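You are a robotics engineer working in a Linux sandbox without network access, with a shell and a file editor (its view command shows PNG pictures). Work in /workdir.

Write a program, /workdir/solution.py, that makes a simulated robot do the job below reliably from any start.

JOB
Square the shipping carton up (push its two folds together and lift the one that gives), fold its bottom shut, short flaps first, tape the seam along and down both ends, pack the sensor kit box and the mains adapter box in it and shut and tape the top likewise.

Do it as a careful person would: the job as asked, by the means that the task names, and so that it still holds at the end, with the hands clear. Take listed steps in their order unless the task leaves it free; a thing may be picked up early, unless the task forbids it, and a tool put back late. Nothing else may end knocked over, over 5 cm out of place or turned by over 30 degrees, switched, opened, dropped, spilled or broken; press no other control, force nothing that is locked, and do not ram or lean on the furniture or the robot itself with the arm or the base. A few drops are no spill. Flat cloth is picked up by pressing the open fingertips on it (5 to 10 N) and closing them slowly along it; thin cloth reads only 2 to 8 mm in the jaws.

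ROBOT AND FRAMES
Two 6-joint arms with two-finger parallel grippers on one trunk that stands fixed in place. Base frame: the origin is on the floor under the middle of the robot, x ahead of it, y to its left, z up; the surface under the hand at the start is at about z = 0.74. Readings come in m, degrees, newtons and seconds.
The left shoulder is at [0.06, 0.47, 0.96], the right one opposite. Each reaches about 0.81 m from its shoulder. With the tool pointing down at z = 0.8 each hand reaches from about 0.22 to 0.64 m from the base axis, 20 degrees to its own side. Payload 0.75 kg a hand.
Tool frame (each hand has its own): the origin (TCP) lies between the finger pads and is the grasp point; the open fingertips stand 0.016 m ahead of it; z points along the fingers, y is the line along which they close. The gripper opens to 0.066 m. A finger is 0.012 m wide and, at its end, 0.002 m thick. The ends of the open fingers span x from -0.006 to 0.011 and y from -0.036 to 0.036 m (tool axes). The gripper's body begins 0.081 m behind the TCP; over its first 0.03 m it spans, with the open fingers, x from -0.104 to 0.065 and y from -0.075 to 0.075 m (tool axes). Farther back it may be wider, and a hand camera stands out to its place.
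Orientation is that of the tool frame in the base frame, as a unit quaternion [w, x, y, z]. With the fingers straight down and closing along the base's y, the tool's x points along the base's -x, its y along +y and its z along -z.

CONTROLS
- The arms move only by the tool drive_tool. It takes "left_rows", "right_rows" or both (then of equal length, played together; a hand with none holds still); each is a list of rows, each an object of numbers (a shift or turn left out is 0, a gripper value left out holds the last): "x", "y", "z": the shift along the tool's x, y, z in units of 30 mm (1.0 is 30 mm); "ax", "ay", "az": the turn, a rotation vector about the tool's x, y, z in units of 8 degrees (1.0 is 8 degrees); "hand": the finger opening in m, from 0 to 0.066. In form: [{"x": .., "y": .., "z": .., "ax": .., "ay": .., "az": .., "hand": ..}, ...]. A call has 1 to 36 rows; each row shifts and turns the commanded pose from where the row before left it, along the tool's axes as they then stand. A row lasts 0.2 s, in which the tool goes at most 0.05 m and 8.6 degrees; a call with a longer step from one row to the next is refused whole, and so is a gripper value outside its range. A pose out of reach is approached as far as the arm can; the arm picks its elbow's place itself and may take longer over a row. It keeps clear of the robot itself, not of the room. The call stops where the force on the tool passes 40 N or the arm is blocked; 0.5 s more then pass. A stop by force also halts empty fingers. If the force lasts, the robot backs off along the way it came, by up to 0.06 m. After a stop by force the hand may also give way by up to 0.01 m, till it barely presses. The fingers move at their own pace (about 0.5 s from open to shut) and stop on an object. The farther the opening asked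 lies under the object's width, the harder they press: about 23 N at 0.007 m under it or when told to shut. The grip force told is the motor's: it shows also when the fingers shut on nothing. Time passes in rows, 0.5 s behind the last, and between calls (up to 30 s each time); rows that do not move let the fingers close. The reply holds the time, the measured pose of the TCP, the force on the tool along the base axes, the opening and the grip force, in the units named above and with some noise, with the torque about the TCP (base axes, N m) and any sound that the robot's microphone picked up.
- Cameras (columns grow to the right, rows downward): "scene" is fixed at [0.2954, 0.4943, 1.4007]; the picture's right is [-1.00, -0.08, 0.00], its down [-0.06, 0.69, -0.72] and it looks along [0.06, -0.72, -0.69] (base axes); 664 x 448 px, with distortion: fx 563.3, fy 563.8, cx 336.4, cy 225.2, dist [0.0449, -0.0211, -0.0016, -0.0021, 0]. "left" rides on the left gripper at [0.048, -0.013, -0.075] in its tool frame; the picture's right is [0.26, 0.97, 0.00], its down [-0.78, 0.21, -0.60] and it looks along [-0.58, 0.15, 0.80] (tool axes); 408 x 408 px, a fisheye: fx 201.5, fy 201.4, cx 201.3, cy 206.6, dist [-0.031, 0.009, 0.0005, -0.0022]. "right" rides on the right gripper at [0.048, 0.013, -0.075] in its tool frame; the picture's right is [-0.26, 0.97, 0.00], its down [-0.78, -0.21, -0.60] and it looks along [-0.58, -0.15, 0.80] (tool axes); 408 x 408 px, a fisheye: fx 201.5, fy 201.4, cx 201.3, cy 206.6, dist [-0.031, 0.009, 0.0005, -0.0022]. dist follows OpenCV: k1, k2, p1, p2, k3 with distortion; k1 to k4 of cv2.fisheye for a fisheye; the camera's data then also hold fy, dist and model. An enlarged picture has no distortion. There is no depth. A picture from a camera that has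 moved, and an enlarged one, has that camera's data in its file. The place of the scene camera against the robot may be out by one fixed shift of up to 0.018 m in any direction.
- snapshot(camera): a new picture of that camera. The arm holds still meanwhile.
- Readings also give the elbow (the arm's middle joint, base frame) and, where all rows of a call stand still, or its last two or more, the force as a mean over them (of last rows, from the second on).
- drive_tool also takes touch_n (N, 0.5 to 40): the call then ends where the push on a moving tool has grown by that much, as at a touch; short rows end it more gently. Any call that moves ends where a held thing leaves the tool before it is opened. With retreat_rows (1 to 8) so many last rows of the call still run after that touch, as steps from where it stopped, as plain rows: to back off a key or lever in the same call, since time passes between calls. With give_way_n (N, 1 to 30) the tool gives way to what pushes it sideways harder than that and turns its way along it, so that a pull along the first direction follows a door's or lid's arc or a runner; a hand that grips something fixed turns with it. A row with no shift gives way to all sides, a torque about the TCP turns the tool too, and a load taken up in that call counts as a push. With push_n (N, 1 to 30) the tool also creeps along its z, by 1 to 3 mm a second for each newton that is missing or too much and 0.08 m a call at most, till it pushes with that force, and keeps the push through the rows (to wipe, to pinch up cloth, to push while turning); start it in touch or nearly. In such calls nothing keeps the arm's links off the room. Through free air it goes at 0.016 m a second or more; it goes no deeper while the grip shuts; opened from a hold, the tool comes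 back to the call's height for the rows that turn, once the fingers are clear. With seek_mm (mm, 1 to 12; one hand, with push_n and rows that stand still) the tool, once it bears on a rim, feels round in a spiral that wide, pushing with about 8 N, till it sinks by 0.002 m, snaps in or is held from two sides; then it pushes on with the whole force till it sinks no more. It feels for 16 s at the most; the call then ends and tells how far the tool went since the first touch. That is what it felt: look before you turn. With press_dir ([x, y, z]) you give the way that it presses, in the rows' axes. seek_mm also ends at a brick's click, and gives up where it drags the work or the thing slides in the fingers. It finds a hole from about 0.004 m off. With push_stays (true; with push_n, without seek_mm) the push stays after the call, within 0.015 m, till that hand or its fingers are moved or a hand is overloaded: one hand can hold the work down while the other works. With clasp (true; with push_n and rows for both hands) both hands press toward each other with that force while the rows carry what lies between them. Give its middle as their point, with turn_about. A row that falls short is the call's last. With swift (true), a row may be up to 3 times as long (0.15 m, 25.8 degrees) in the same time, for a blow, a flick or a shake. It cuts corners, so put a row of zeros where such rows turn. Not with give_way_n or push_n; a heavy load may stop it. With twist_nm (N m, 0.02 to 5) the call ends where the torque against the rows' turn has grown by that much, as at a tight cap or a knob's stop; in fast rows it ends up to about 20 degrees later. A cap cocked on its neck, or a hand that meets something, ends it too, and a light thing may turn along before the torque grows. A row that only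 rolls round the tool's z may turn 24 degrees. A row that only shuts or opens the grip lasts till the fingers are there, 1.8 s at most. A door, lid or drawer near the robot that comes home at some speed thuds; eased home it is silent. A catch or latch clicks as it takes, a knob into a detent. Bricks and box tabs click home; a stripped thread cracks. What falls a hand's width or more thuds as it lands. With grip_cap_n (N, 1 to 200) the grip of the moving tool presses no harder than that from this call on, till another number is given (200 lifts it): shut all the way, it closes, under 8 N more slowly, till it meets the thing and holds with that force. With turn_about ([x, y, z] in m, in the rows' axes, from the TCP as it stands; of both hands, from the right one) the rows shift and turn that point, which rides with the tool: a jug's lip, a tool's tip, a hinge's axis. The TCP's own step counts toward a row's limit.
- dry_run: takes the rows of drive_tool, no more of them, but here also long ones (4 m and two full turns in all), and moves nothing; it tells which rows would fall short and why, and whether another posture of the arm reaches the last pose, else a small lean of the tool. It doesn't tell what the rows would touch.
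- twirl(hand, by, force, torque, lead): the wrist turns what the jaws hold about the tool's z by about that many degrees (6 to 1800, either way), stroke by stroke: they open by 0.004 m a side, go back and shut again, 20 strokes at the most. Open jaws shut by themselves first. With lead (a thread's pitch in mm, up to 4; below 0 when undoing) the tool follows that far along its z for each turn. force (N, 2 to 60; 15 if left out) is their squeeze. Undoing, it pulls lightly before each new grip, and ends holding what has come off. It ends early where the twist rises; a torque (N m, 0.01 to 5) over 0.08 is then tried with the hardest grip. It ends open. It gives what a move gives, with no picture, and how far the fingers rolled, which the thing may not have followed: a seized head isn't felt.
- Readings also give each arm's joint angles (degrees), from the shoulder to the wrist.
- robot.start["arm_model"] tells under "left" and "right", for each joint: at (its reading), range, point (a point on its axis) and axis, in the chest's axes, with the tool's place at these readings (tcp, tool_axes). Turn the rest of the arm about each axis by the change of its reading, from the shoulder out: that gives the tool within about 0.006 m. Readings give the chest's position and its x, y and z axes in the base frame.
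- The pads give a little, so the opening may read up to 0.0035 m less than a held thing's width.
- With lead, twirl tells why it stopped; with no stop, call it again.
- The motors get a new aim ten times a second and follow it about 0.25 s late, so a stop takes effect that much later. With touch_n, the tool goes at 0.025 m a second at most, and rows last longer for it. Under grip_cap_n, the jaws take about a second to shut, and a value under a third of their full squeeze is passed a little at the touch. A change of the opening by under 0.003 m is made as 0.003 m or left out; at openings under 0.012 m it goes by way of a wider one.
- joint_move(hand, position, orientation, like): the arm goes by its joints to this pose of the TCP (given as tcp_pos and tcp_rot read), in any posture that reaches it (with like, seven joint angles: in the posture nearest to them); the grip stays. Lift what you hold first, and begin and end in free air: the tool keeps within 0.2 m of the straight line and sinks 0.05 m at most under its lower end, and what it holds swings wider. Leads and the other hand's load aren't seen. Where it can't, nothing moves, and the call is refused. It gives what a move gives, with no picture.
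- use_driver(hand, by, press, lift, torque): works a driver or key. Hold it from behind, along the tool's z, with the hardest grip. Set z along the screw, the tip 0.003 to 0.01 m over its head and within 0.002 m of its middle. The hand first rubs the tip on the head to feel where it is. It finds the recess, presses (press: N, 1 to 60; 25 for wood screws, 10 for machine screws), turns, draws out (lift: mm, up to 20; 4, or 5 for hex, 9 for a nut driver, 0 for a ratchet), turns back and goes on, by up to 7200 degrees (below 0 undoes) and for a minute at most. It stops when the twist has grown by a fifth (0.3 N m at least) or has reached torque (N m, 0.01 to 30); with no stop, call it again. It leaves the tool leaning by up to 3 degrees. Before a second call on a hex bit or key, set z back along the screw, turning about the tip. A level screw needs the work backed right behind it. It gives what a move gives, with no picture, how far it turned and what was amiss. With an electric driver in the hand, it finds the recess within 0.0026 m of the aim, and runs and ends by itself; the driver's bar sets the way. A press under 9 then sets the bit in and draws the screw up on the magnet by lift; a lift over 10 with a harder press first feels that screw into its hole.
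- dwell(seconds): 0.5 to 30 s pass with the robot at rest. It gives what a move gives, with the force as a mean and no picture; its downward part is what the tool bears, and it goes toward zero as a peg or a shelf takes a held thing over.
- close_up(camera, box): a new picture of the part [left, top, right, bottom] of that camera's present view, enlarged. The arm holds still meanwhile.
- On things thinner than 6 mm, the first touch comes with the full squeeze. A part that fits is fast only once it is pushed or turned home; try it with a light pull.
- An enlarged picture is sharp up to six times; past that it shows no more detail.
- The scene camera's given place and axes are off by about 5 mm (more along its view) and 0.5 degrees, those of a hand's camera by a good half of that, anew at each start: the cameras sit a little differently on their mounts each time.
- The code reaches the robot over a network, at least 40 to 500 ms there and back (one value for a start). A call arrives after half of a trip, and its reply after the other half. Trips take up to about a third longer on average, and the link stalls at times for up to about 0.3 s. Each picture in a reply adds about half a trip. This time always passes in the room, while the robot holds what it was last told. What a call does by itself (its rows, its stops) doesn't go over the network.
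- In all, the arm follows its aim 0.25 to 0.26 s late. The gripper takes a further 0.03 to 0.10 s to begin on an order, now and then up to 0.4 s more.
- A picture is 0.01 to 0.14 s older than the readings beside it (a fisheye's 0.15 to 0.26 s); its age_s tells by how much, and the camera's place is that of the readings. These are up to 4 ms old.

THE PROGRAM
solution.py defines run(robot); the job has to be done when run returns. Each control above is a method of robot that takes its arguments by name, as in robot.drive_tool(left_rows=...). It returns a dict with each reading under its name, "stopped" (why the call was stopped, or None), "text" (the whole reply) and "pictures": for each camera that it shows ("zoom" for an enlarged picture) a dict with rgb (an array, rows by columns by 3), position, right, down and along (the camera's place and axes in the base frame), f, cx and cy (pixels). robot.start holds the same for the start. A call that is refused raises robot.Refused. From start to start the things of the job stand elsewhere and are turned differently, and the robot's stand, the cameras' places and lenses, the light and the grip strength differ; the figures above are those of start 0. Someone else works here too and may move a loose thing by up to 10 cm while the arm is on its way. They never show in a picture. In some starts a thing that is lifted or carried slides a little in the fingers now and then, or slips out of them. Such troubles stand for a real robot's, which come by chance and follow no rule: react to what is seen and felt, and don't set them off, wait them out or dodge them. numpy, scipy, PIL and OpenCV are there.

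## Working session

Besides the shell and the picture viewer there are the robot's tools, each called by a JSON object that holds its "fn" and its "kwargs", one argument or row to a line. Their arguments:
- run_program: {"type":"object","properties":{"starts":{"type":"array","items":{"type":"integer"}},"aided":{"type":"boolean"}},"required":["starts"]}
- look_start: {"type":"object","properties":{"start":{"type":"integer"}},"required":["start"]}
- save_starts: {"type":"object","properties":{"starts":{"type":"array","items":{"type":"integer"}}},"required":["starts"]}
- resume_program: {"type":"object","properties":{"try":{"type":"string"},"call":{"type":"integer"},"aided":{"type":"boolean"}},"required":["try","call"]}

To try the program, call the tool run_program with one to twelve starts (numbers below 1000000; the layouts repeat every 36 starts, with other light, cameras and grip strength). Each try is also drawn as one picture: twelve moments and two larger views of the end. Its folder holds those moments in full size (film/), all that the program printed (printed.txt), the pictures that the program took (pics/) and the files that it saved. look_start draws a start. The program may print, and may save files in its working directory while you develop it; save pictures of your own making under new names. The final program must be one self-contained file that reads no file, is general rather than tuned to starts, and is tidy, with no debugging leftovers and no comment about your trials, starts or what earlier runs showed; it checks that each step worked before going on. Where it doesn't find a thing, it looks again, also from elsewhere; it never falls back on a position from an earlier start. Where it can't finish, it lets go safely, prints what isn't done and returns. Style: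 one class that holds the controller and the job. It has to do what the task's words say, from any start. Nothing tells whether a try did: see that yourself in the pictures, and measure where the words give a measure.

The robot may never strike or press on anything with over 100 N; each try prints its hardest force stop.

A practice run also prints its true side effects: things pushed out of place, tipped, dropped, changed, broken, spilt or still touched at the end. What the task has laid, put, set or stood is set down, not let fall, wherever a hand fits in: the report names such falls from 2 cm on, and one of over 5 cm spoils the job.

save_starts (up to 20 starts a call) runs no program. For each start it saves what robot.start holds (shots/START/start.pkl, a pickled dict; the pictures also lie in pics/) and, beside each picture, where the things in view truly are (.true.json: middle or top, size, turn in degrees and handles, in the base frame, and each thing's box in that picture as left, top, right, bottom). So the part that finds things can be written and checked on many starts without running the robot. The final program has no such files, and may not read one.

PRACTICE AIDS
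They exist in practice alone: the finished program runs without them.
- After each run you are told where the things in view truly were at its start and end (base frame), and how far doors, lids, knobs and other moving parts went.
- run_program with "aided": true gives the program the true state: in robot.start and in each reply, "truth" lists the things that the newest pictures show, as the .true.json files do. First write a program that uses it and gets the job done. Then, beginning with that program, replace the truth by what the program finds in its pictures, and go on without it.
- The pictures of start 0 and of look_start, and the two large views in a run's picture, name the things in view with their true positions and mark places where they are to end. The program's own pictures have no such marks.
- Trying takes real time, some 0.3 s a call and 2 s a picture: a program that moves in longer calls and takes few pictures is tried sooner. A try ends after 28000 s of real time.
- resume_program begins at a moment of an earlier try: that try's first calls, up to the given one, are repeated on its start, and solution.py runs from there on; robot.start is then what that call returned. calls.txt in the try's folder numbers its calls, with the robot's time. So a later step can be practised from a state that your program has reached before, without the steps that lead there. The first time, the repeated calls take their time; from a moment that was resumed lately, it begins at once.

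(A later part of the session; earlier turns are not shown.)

```bash
cd /workdir && wc -l src/*.py dev/*.py && cat go.sh && cat src/a_geom.py src/c_arm.py
```

```text
   158 src/a_geom.py
   260 src/b_see.py
   331 src/c_arm.py
   191 src/d_sight.py
   518 src/e_job.py
   312 src/f_tape.py
    42 dev/aid.py
    18 dev/all.py
     2 dev/fake.py
    84 dev/harness.py
    16 dev/layouts.py
   236 dev/lib.py
    47 dev/offline.py
    26 dev/vis.py
  2241 total
#!/bin/bash
# go.sh SRC FIRST UPTO [verbose] [pre python] [post python]
cat > /workdir/solution.py <<F
exec(open('/workdir/dev/all.py').read())
def run(robot):
    d=D(robot); d.dev_init(${1:+'$1'}); d.verbose=tuple('$4'.split())
    $5
    d.do('$2','$3')
    $6
F
mkdir -p /workdir/hist; cat /workdir/src/*.py > /workdir/hist/$(date +%d%H%M%S).py
from contextlib import suppress
from functools import partial
from itertools import cycle, product

import numpy as np
import cv2
from scipy.linalg import block_diag
from scipy.spatial.transform import Rotation

X, Y, Z = np.eye(3)
HANDS = ("left", "right")
SIDE = {"left": 1, "right": -1}

# The arm: link lengths (m), joint ranges (degrees) and the fingertips' lead over the TCP.
ELBOW = np.array([0.0596, 0.0, 0.3])
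FOREARM, HAND, TIP = 0.3, 0.1998, 0.016
JOINTS = [0, 1, 3, 4, 5, 6]
LOW = np.array([-175.0, -104, 2, -175, -105, -175]) + 2
HIGH = np.array([175.0, 70, 178, 175, 126, 175]) - 2
STIFFNESS = np.array([45.0, 230, 200, 60, 45, 10.5])
LAG = np.array([0.2, 0.55, 0.42, 0.1, 0.2, 0.3])
SAG = np.array([0.0, 0.35, 0.3, 0.3, 0.0, -0.3])
TABLE, DECK = 0.74, 0.833

# The carton's frame: x along the seam to the robot's left, y across it to the near side, origin amid the walls.
LONG, WIDE, LOW_HINGE, HIGH_HINGE, FLAP, SKIN = 0.107, 0.0765, 0.0465, 0.0505, 0.075, 0.002
FLAPS = {"left": X, "right": -X, "near": Y, "far": -Y}
MIDDLE_HEIGHT = {"lying": TABLE + WIDE + SKIN, "inverted": TABLE + HIGH_HINGE + FLAP, "upright": TABLE + HIGH_HINGE + SKIN}
KIT, ADAPTER, GUN, PACK = "sensor kit box", "mains adapter box", "tape gun", "flat carton"
BOXES = {ADAPTER: np.array([0.082, 0.05, 0.04]), KIT: np.array([0.11, 0.054, 0.04])}
BOX_BALLS = np.array([(along, 0, 0, 0.032) for along in (-0.03, 0, 0.03)])

# The tape gun's frame: origin amid its handle, x towards the roller, z along the roller's axle.
TAIL, GRASP, ROLL, ROLLER = np.array([(-0.042, 0, 0), (0.038, 0, -0.003), (0.1255, 0.027, 0), (0.23, -0.033, 0)])
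NOSE = np.array([0.244, 0, -0.028])
GUN_BALLS = np.array([(-0.045, 0, 0, 0.022), (-0.005, 0, 0, 0.022), (*ROLL, 0.062),
                      (0.19, -0.02, 0, 0.033), (0.226, -0.028, 0, 0.028)])


class Trouble(Exception):
    """A step that could not be done."""


def require(condition, trouble):
    if not condition:
        raise Trouble(trouble)


def vec(*values):
    return np.array(values, float)


def unit(v):
    return np.asarray(v, float) / np.linalg.norm(v)


def wrap(degrees, period=360):
    return (degrees + period / 2) % period - period / 2


def turn(axis, degrees):
    """Rotation matrices about base axis 0, 1 or 2, for one angle or an array of them."""
    a = np.radians(degrees)
    R = np.zeros(np.shape(a) + (3, 3))
    i, j = (axis + 1) % 3, (axis + 2) % 3
    R[..., axis, axis] = 1
    R[..., i, i] = R[..., j, j] = np.cos(a)
    R[..., j, i] = np.sin(a)
    R[..., i, j] = -np.sin(a)
    return R


def rotvec(R):
    return Rotation.from_matrix(R).as_rotvec()


def rotation(v):
    return Rotation.from_rotvec(v).as_matrix()


def heading(degrees):
    return turn(2, degrees)[:, 0]


def bearing(v):
    return float(np.degrees(np.arctan2(v[1], v[0])))


def aim(yaw, pitch, roll=0):
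    """Tool axes: pointing along `yaw`, `pitch` below the level; at roll 0 the camera bracket is on top."""
    return turn(2, yaw) @ turn(1, 90 + pitch) @ turn(2, roll)


def tips_at(point, R):
    """The tool pose that puts the fingertips at a point."""
    return np.asarray(point, float) - TIP * R[:, 2], R


def blend(a, b, t):
    return a[0] + (b[0] - a[0]) * t, rotation(rotvec(b[1] @ a[1].T) * t) @ a[1]


def block(centre, size, R=np.eye(3)):
    """A cuboid to keep clear of."""
    return np.asarray(centre, float), np.asarray(size, float) / 2, R


def gap_to(solid, points):
    centre, half, R = solid
    d = np.abs((points - centre) @ R) - half
    return np.linalg.norm(np.maximum(d, 0), axis=-1) + np.minimum(d.max(axis=-1), 0)


def steps(a, b, shift, degrees, whole=True):
    """How many steps of at most this shift and turn lead from one pose to another."""
    angle = np.degrees(np.arccos(np.clip((np.sum(a[1] * b[1]) - 1) / 2, -1, 1)))
    count = max(np.linalg.norm(b[0] - a[0]) / shift, angle / degrees)
    return max(1, int(np.ceil(count))) if whole else count


def between(poses):
    """The poses with others filled in between them."""
    filled = [poses[0]]
    for a, b in zip(poses, poses[1:]):
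        parts = steps(a, b, 0.04, 12)
        filled += [blend(a, b, (k + 1) / parts) for k in range(parts)]
    return filled


def flap_frame(name, angle):
    """In the carton's frame: the middle of an upper flap's hinge, and its axes along, away from and off the hinge."""
    out, a = FLAPS[name], np.radians(angle)
    hinge = out * (LONG, WIDE, 0) + Z * (LOW_HINGE if out[0] else HIGH_HINGE)
    return hinge, np.column_stack([np.cross(Z, out), Z * np.cos(a) - out * np.sin(a), out * np.cos(a) + Z * np.sin(a)])


GUN_TOOL = aim(0, 51, 180)
# How the gun can lie: its axes at yaw 0, and its handle's height over the table.
LIES = {"face up": (np.eye(3), 0.029), "face down": (turn(0, 180), 0.029),
        "on its roll": (turn(1, -21) @ turn(0, -90), 0.033), "on its roller": (turn(1, -7) @ turn(0, 90), 0.018)}
# Opening the flat carton: the angle of its short walls, and the push along them (N).
OPENING = [(11, 6), (11, 9), (11, 12), (25, 11), (40, 9), (55, 7), (72, 6), (92, 6), (108, 6), (124, 5), (108, 5), (92, 4)]
SHORT_FOLD = (0, 25, 50, 75, 100, 122)
# How a box goes in: its middle along the seam and over the table, and how far the hand leans to the left.
SET_DOWN = {ADAPTER: [(-0.03, 0.22, 18), (-0.035, 0.08, 18), (-0.052, 0.045, 18)],
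            KIT: [(-0.015, 0.22, 14), (0, 0.13, 5), (0.015, 0.08, 0), (0.015, 0.047, 0), (0, 0.044, 0), (0, 0.028, 0)]}
# The roller's way: its axle along the seam and up, the gun's lean ahead, and the push along the seam and up (N).
TAPE_START = [(-0.16, 0.003, -20, 0, 0), (-0.135, 0.003, -20, 0, 0), (-0.1213, 0.003, -20, 2.5, 0), (-0.1213, 0.025, -20, 2.5, 1.5)]
TAPE_ON = [(-0.1213, 0.05, -20, 2.5, 1.5), (-0.1213, 0.069, -20, 0.5, 1.5), (-0.105, 0.07, -15, 1, 0),
           (-0.095, 0.0648, -10, 1, -5), (-0.06, 0.0648, 0, 1, -6), (-0.02, 0.0648, 15, 1, -6)]
TAPE_OFF = [(0.01, 0.0648, 19, 1, -6), (0.04, 0.0648, 23, 0.5, -5.5), (0.07, 0.0648, 28, 0.5, -5), (0.097, 0.0648, 38, 0, -4),
            (0.111, 0.065, 46, 0, -2), (0.1218, 0.056, 53, -1, -0.5), (0.1213, 0.049, 58, -4.5, 0), (0.1213, 0.038, 62, -4.5, 0)]
TAPE_END = [(0.1213, 0.028, 62, -4.5, 0), (0.1213, 0.019, 62, -4.5, 0)]
TAPE_CUT = [(0.1213, 0.012, 62, -4.5, 0), (0.1213, 0.013, 52, -4, 0), (0.1213, 0.014, 44, -4, 0), (0.1213, 0.014, 37, -3, 0)]
TAPE_CLEAR = [(0.155, 0.019, 38, 0, 0), (0.15, 0.09, 25, 0, 0), (-0.08, 0.11, 0, 0, 0)]
# Where else to look for the carton: changes of its x, y and yaw, the least first.
NEARBY = sorted(product((0, 0.045, -0.045, 0.09, -0.09), (0, 0.045, -0.045, 0.09, -0.09), (0, 22, -22)),
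                key=lambda move: np.hypot(*move[:2]) + 0.002 * abs(move[2]))
class Arms:
    def __init__(self, robot):
        self.robot = robot
        self.state = robot.start
        self.shoulder = {h: vec(0.06, 0.47 * SIDE[h], 0.96) for h in HANDS}
        self.offset = {h: np.zeros(6) for h in HANDS}
        self.command = {h: self.reading(h)[1] for h in HANDS}
        self.in_step = {h: False for h in HANDS}
        self.target = {h: self.joints(h) for h in HANDS}
        self.bias = {h: np.zeros(6) for h in HANDS}
        self.trend = {h: np.zeros(6) for h in HANDS}
        self.push = {h: np.zeros(3) for h in HANDS}
        self.working_point = {h: TIP * Z for h in HANDS}
        self.solids = {"deck": block((-0.13, 0, DECK - 0.2), (0.6, 1.6, 0.4))}
        self.held = {}
        self.bumps = {h: [] for h in HANDS}
        self.heard = ""
        self.random = np.random.default_rng(0)

    # ---- readings

    def call(self, name, **arguments):
        reply = getattr(self.robot, name)(**arguments)
        if "left_tcp_pos" in reply:
            self.state = reply
        self.heard += reply["text"].partition("heard:")[2].partition("\n")[0]
        return reply

    def reading(self, hand):
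        """The joint angles and the tool's pose as the motors tell them."""
        w, x, y, z = self.state[hand + "_tcp_rot"]
        pose = vec(*self.state[hand + "_tcp_pos"]), Rotation.from_quat([x, y, z, w]).as_matrix()
        return vec(*self.state[hand + "_joint angles"])[JOINTS], pose

    def corrected(self, hand, q, pose):
        """The tool's true pose at a reading, by the joint offsets that the calibration has found."""
        (p0, R0), (p1, R1) = self.forward(hand, q), self.forward(hand, q + self.offset[hand])
        return pose[0] + p1 - p0, R1 @ R0.T @ pose[1]

    def pose(self, hand):
        return self.corrected(hand, *self.reading(hand))

    def tips(self, hand):
        p, R = self.pose(hand)
        return p + TIP * R[:, 2]

    def joints(self, hand):
        return self.reading(hand)[0] + self.offset[hand]

    def opening(self, hand):
        return self.state[hand + "_grip_width"]

    def has_lost(self, hand):
        return hand in self.held and self.opening(hand) < self.held[hand]["width"] - 0.006

    def goal(self, hand):
        return self.forward(hand, self.target[hand])

    # ---- kinematics

    def links(self, hand, q):
        """Elbow, wrist, TCP, tool axes and joint axes for one set of joint angles or an array of them."""
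        q = np.asarray(q, float)
        s = -SIDE[hand]
        R1 = turn(2, s * q[..., 0])
        R2 = R1 @ turn(1, q[..., 1])
        R3 = R2 @ turn(1, q[..., 2])
        R4 = R3 @ turn(2, s * q[..., 3])
        R = R4 @ turn(1, q[..., 4]) @ turn(2, s * q[..., 5])
        elbow = self.shoulder[hand] + R2 @ ELBOW
        wrist = elbow + FOREARM * R3[..., 2]
        axes = [s * R1[..., 2], R1[..., 1], R1[..., 1], s * R3[..., 2], R4[..., 1], s * R[..., 2]]
        return elbow, wrist, wrist + HAND * R[..., 2], R, axes

    def forward(self, hand, q):
        return self.links(hand, q)[2:4]

    def levers(self, hand, q, point):
        """For each joint, its axis and how far it shifts a point of the tool per radian."""
        elbow, wrist, tcp, R, axes = self.links(hand, q)
        pivots = np.array([self.shoulder[hand]] * 2 + [elbow] + [wrist] * 3)
        return np.array(axes), np.cross(axes, tcp + R @ point - pivots)

    def yielding(self, hand, q, force):
        """How far the soft joints give (degrees) when the hand's working point presses with a force."""
        return np.degrees(self.levers(hand, q, self.working_point[hand])[1] @ force / STIFFNESS)

    def spare(self, hand, q):
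        """How many degrees joint angles keep from the joints' limits and from a straight wrist or elbow."""
        q = q - self.offset[hand]
        return min((q - LOW).min(), (HIGH - q).min(), np.abs(q[..., 4]).min() - 8, (q[..., 2].min() - 21) / 2.5)

    def inverse(self, hand, pose, bend):
        """Joint angles for a pose with the wrist bent to the side `bend` (+1 or -1); None if out of reach."""
        p, R = pose
        s = -SIDE[hand]
        w = p - HAND * R[:, 2] - self.shoulder[hand]
        upper, lean = np.linalg.norm(ELBOW), np.arctan2(ELBOW[0], ELBOW[2])
        c = (w @ w - upper ** 2 - FOREARM ** 2) / (2 * upper * FOREARM)
        if abs(c) > 0.99:
            return None
        e = np.arccos(c)
        q2 = np.arctan2(np.hypot(w[0], w[1]), w[2]) - np.arctan2(FOREARM * np.sin(e), upper + FOREARM * c) - lean
        M = (turn(2, bearing(w)) @ turn(1, np.degrees(q2 + e + lean))).T @ R
        q = np.degrees([s * np.arctan2(w[1], w[0]), q2, e + lean,
                        s * np.arctan2(bend * M[1, 2], bend * M[0, 2]),
                        bend * np.arccos(np.clip(M[2, 2], -1, 1)),
                        s * np.arctan2(bend * M[2, 1], -bend * M[2, 0])])
        return q if self.spare(hand, q) >= 0 else None

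    def follow(self, hand, poses, bend):
        """Joint angles along a row of close poses; None if the wrist would jump or a pose is out of reach."""
        path = []
        for pose in poses:
            q = self.inverse(hand, pose, bend)
            if q is None or (path and np.abs(q - path[-1]).max() > 60):
                return None
            path.append(q)

    # ---- keeping clear

    def spheres(self, hand, q, width=None, loaded=True):
        """Balls that cover the hand, its load and the arm: centres (..., n, 3) and radii."""
        y = (self.opening(hand) if width is None else width) / 2
        fingers = [(0, s * (y + out), z, r) for s in (-1, 1)
                   for out, z, r in ((0.001, 0.009, 0.007), (0.004, -0.008, 0.011), (0.008, -0.03, 0.017),
                                     (0.012, -0.058, 0.024))]
        body = [(0, -0.056, -0.092, 0.021), (0, 0.056, -0.092, 0.021), (0, 0, -0.1, 0.035),
                (0.047, -0.013 * SIDE[hand], -0.088, 0.02), (-0.08, 0, -0.1, 0.028), (-0.05, 0, -0.125, 0.028),
                (0, 0, -0.15, 0.035)]
        local = np.vstack([fingers, body, *([self.held[hand]["balls"]] if loaded and hand in self.held else [])])
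        elbow, wrist, tcp, R, _ = self.links(hand, q)
        tool = tcp[..., None, :] + np.einsum("...ij,nj->...ni", R, local[:, :3])
        arm = [wrist + (elbow - wrist) * t for t in np.linspace(0, 1, 6)]
        arm += [elbow + (self.shoulder[hand] - elbow) * t for t in (0.25, 0.5, 0.75, 1)]
        return np.concatenate([tool, np.stack(arm, -2)], -2), np.r_[local[:, 3], [0.038] * 6, [0.05] * 4]

    def clearance(self, hand, q, ignore=(), width=None):
        """The least distance of the arm at each set of joint angles from the known things and from the robot."""
        points, radii = self.spheres(hand, q, width, "load" not in ignore)
        low = slice(8 * ("table" in ignore), -2)
        gaps = [(points[..., low, 2] - TABLE - radii[low]).min(-1)]
        gaps += [(gap_to(solid, points) - radii).min(-1) for name, solid in self.solids.items() if name not in ignore]
        pairs = [(points[..., 8:-10, :], radii[8:-10], points[..., -8:, :], radii[-8:] - 0.02)]
        if "mate" not in ignore:
            mate = HANDS[hand == "left"]
            pairs.append((points, radii, *self.spheres(mate, self.target[mate])))
        for a, ra, b, rb in pairs:
            apart = np.linalg.norm(a[..., :, None, :] - b[..., None, :, :], axis=-1) - ra[:, None] - rb
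            gaps.append(apart.min((-1, -2)))
        return np.min(gaps, axis=0)

    def choose(self, options, ignore=(), width=None, bends=(1, -1)):
        """Of (hand, poses, merit) options, the one that its arm goes through most freely: hand, poses, bend, score."""
        best = None, None, None, 0
        for hand, way, merit in sorted(options, key=lambda option: -option[2]):
            for bend in bends if 12 * merit > best[3] else ():
                path = self.follow(hand, between(way), bend)
                if path is not None:
                    gap = self.clearance(hand, path, ["mate", *ignore], width).min()
                    detour = np.abs(path[0] - self.target[hand]).max() / (600 if hand in self.held else 4000)
                    bumps = sum(np.abs(path - q).max(1).min() < 12 for q in self.bumps[hand])
                    score = min(self.spare(hand, path) + 2, 1000 * gap, 12) * merit * (1 - detour) * 0.3 ** bumps
                    if score > best[3]:
                        best = hand, way, bend, score
        return best

    def route(self, hand, end):
        """Corners in joint space from where the arm is to `end`, clear of everything known."""
        start = self.target[hand]
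        weight = vec(1.0, 1.0, 0.8, 0.4, 0.5, 0.25)
        ends = self.clearance(hand, np.array([start, end]))

        def free(a, b):
            q = np.linspace(a, b, int(np.abs((b - a) * weight).max() / 1.5) + 2)
            need = 0.04
            for at, gap in zip((start, end), ends):
                need = np.minimum(need, gap - 0.002 + 0.001 * np.linalg.norm((q - at) * weight, axis=1))
            return np.all(self.clearance(hand, q) >= need)

        line = [blend(self.forward(hand, start), self.forward(hand, end), t) for t in np.linspace(0, 1, 17)]
        arcs = (self.follow(hand, [(p + Z * lift * np.sin(np.pi * k / 16), R) for k, (p, R) in enumerate(line)], np.sign(end[4]))
                for lift in (0, 0.03, 0.06, 0.1, 0.14) if hand in self.held and start[4] * end[4] > 0)
        for corners in (*arcs, [start, end]):
            if corners is not None and all(map(free, corners, corners[1:])):
                return corners
        trees = [[(start, None)], [(end, None)]]
        for attempt in range(1500):
            mine, theirs = trees[attempt % 2], trees[1 - attempt % 2]
            base = mine[self.random.integers(len(mine))][0]
            q = base + self.random.normal(0, 12, 6) / weight + vec(0, -6, -3, 0, 0, 0)
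            q = np.clip(q, np.maximum(LOW, vec(-40, -70, 20, -175, -105, -175)), HIGH)
            near = min(mine, key=lambda node: np.linalg.norm((node[0] - q) * weight))
            if not free(near[0], q):
                continue
            mine.append((q, near))
            near = min(theirs, key=lambda node: np.linalg.norm((node[0] - q) * weight))
            if free(q, near[0]):
                halves = []
                for node in (mine[-1], near)[::1 - 2 * (attempt % 2)]:
                    halves.append([])
                    while node:
                        halves[-1].append(node[0])
                        node = node[1]
                corners = halves[0][::-1] + halves[1]
                for _ in range(40):
                    i = self.random.integers(1, len(corners) - 1) if len(corners) > 2 else 0
                    for share in (1, 0.5, 0.2) if i else ():
                        q = corners[i] + share * ((corners[i - 1] + corners[i + 1]) / 2 - corners[i])
                        if free(corners[i - 1], q) and free(q, corners[i + 1]):
                            corners[i:i + 1] = [] if share == 1 else [q]
                            break
                return corners
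        raise Trouble(f"no clear way for the {hand} arm")

    # ---- moving

    def play(self, paths, grip=None, push=None, **options):
        """Run joint paths of equal length. `push` gives the force that a hand is to press with at each point."""
        count = len(next(iter(paths.values())))
        poses = {}
        for h, path in paths.items():
            aims = []
            for q, force in zip(path, np.broadcast_to((push or {}).get(h, self.push[h]), (count, 3))):
                self.trend[h] = np.clip(self.trend[h] + (q - self.target[h]) / 0.15, -1, 1)
                self.target[h], self.push[h] = q, force
                aims.append(q - self.offset[h] + self.bias[h] + LAG * self.trend[h] - SAG + self.yielding(h, q, force))
            poses[h] = [self.command[h]] + list(zip(*self.forward(h, np.clip(aims, LOW - 1.5, HIGH + 1.5))))
        rows = {h: [] for h in paths}
        for i in range(count):
            parts = max(steps(poses[h][i], poses[h][i + 1], 0.048, 8.4) for h in paths)
            for h in paths:
                for k in range(parts):
                    (p0, R0), (p, R) = (blend(poses[h][i], poses[h][i + 1], t / parts) for t in (k, k + 1))
                    step = np.r_[R0.T @ (p - p0) / 0.03, np.degrees(rotvec(R0.T @ R)) / 8]
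                    rows[h].append(dict(zip(("x", "y", "z", "ax", "ay", "az"), step.tolist())))
        for h in paths:
            self.command[h] = poses[h][-1]
            if grip and h in grip:
                rows[h][0]["hand"] = float(grip[h])
        for first in range(0, len(rows[h]), 36):
            reply = self.call("drive_tool", **{h + "_rows": rows[h][first:first + 36] for h in rows}, **options)
            if reply["stopped"]:
                for h in paths:
                    self.command[h], self.target[h] = self.reading(h)[1], self.joints(h)
                    self.bias[h], self.push[h], self.in_step[h] = np.zeros(6), np.zeros(3), False
                    self.bumps[h].append(self.target[h])
                raise Trouble(reply["stopped"].partition(" (the")[0])
            for h in paths:
                self.in_step[h] &= "out of reach" not in reply["text"]
                if self.has_lost(h):
                    raise Trouble(f"the {self.held[h]['name']} has slipped out")

    def go(self, pace=0.025, grip=None, push=None, **ways):
        """Move each named hand in straight lines through a pose or a list of poses, `pace` m a row.

        `push` gives the force that a hand is to press with at its pose, or one for each of its poses."""
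        ways = {h: [self.goal(h)] + ([way] if isinstance(way, tuple) else list(way)) for h, way in ways.items()}
        pushes = {h: [self.push[h], *np.broadcast_to((push or {}).get(h, self.push[h]), (len(way) - 1, 3))]
                  for h, way in ways.items()}
        poses, forces = {h: [] for h in ways}, {h: [] for h in ways}
        for i in range(max(map(len, ways.values())) - 1):
            legs = {h: np.minimum((i, i + 1), len(way) - 1) for h, way in ways.items()}
            parts = max(steps(ways[h][a], ways[h][b], pace, min(7, 400 * pace)) for h, (a, b) in legs.items())
            for h, (a, b) in legs.items():
                poses[h] += [blend(ways[h][a], ways[h][b], (k + 1) / parts) for k in range(parts)]
                forces[h] += list(np.linspace(pushes[h][a], pushes[h][b], parts + 1)[1:])
        paths = {h: self.follow(h, poses[h], np.sign(self.target[h][4])) for h in ways}
        require(all(path is not None for path in paths.values()), "a move lies out of reach")
        self.play(paths, grip, forces)

    def shift(self, pace=0.025, grip=None, **moves):
        """Move hands by vectors, ending any push."""
        self.go(pace, grip, {h: np.zeros(3) for h in moves},
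                **{h: (self.goal(h)[0] + move, self.goal(h)[1]) for h, move in moves.items()})

    def approach(self, *choices, grip=None, exactly=True):
        """Take hands through free air to the first poses of their chosen ways, and give the ways by hand."""
        for hand, way, bend, _ in choices:
            if hand is None:
                raise Trouble("no hand can reach")
            self.swing(hand, self.inverse(hand, way[0], bend), grip)
        if exactly:
            self.settle(*(choice[0] for choice in choices))
        return {choice[0]: choice[1] for choice in choices}

    def swing(self, hand, end, grip=None):
        corners, path = self.route(hand, end), []
        for a, b in zip(corners, corners[1:]):
            fine = list(zip(*self.forward(hand, np.linspace(a, b, 21))))
            parts = max(20 * max(steps(p, q, 0.04, 7.5, whole=False) for p, q in zip(fine, fine[1:])),
                        np.abs(b - a).max() / 8)
            path += list(np.linspace(a, b, int(parts * (1.3 if hand in self.held else 1)) + 2)[1:])
        self.bias[hand] = np.zeros(6)
        self.play({hand: path}, None if grip is None else {hand: grip}, {hand: np.zeros(3)})
        if not self.in_step[hand]:
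            p, R = self.command[hand]
            x, y, z, w = Rotation.from_matrix(R).as_quat().tolist()
            with suppress(self.robot.Refused):
                self.call("joint_move", hand=hand, position=p.tolist(), orientation=[w, x, y, z],
                          like=list(self.state[hand + "_joint angles"]))
                self.in_step[hand] = True

    def settle(self, *hands, within=0.002):
        """Take out what the soft joints lag behind their aim, in free air."""
        for _ in range(4):
            off = [h for h in hands if np.linalg.norm(self.pose(h)[0] - self.goal(h)[0]) > within]
            if not off:
                break
            for h in off:
                short = self.target[h] - self.joints(h)
                self.bias[h] = np.clip(self.bias[h] + 0.7 * short, -2, 2)
                self.trend[h] = np.clip(self.trend[h] + short / 0.2, -1, 1)
            self.play({h: [self.target[h]] * 2 for h in off})

    def grip(self, **widths):
        self.call("drive_tool", **{h + "_rows": [{"hand": float(w)}] for h, w in widths.items()})

    def release(self, hand, width=0.066):
        self.grip(**{hand: width})
        self.held.pop(hand, None)
        self.working_point[hand] = TIP * Z

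    def back_off(self):
        """Draw both hands back and up from whatever they touch, as far as they can go."""
        for h in HANDS:
            if self.tips(h)[2] < TABLE + 0.22:
                for move in (-0.03 * self.goal(h)[1][:, 2], 0.03 * Z, 0.03 * Z):
                    with suppress(Trouble):
                        self.shift(0.012, **{h: move})
```

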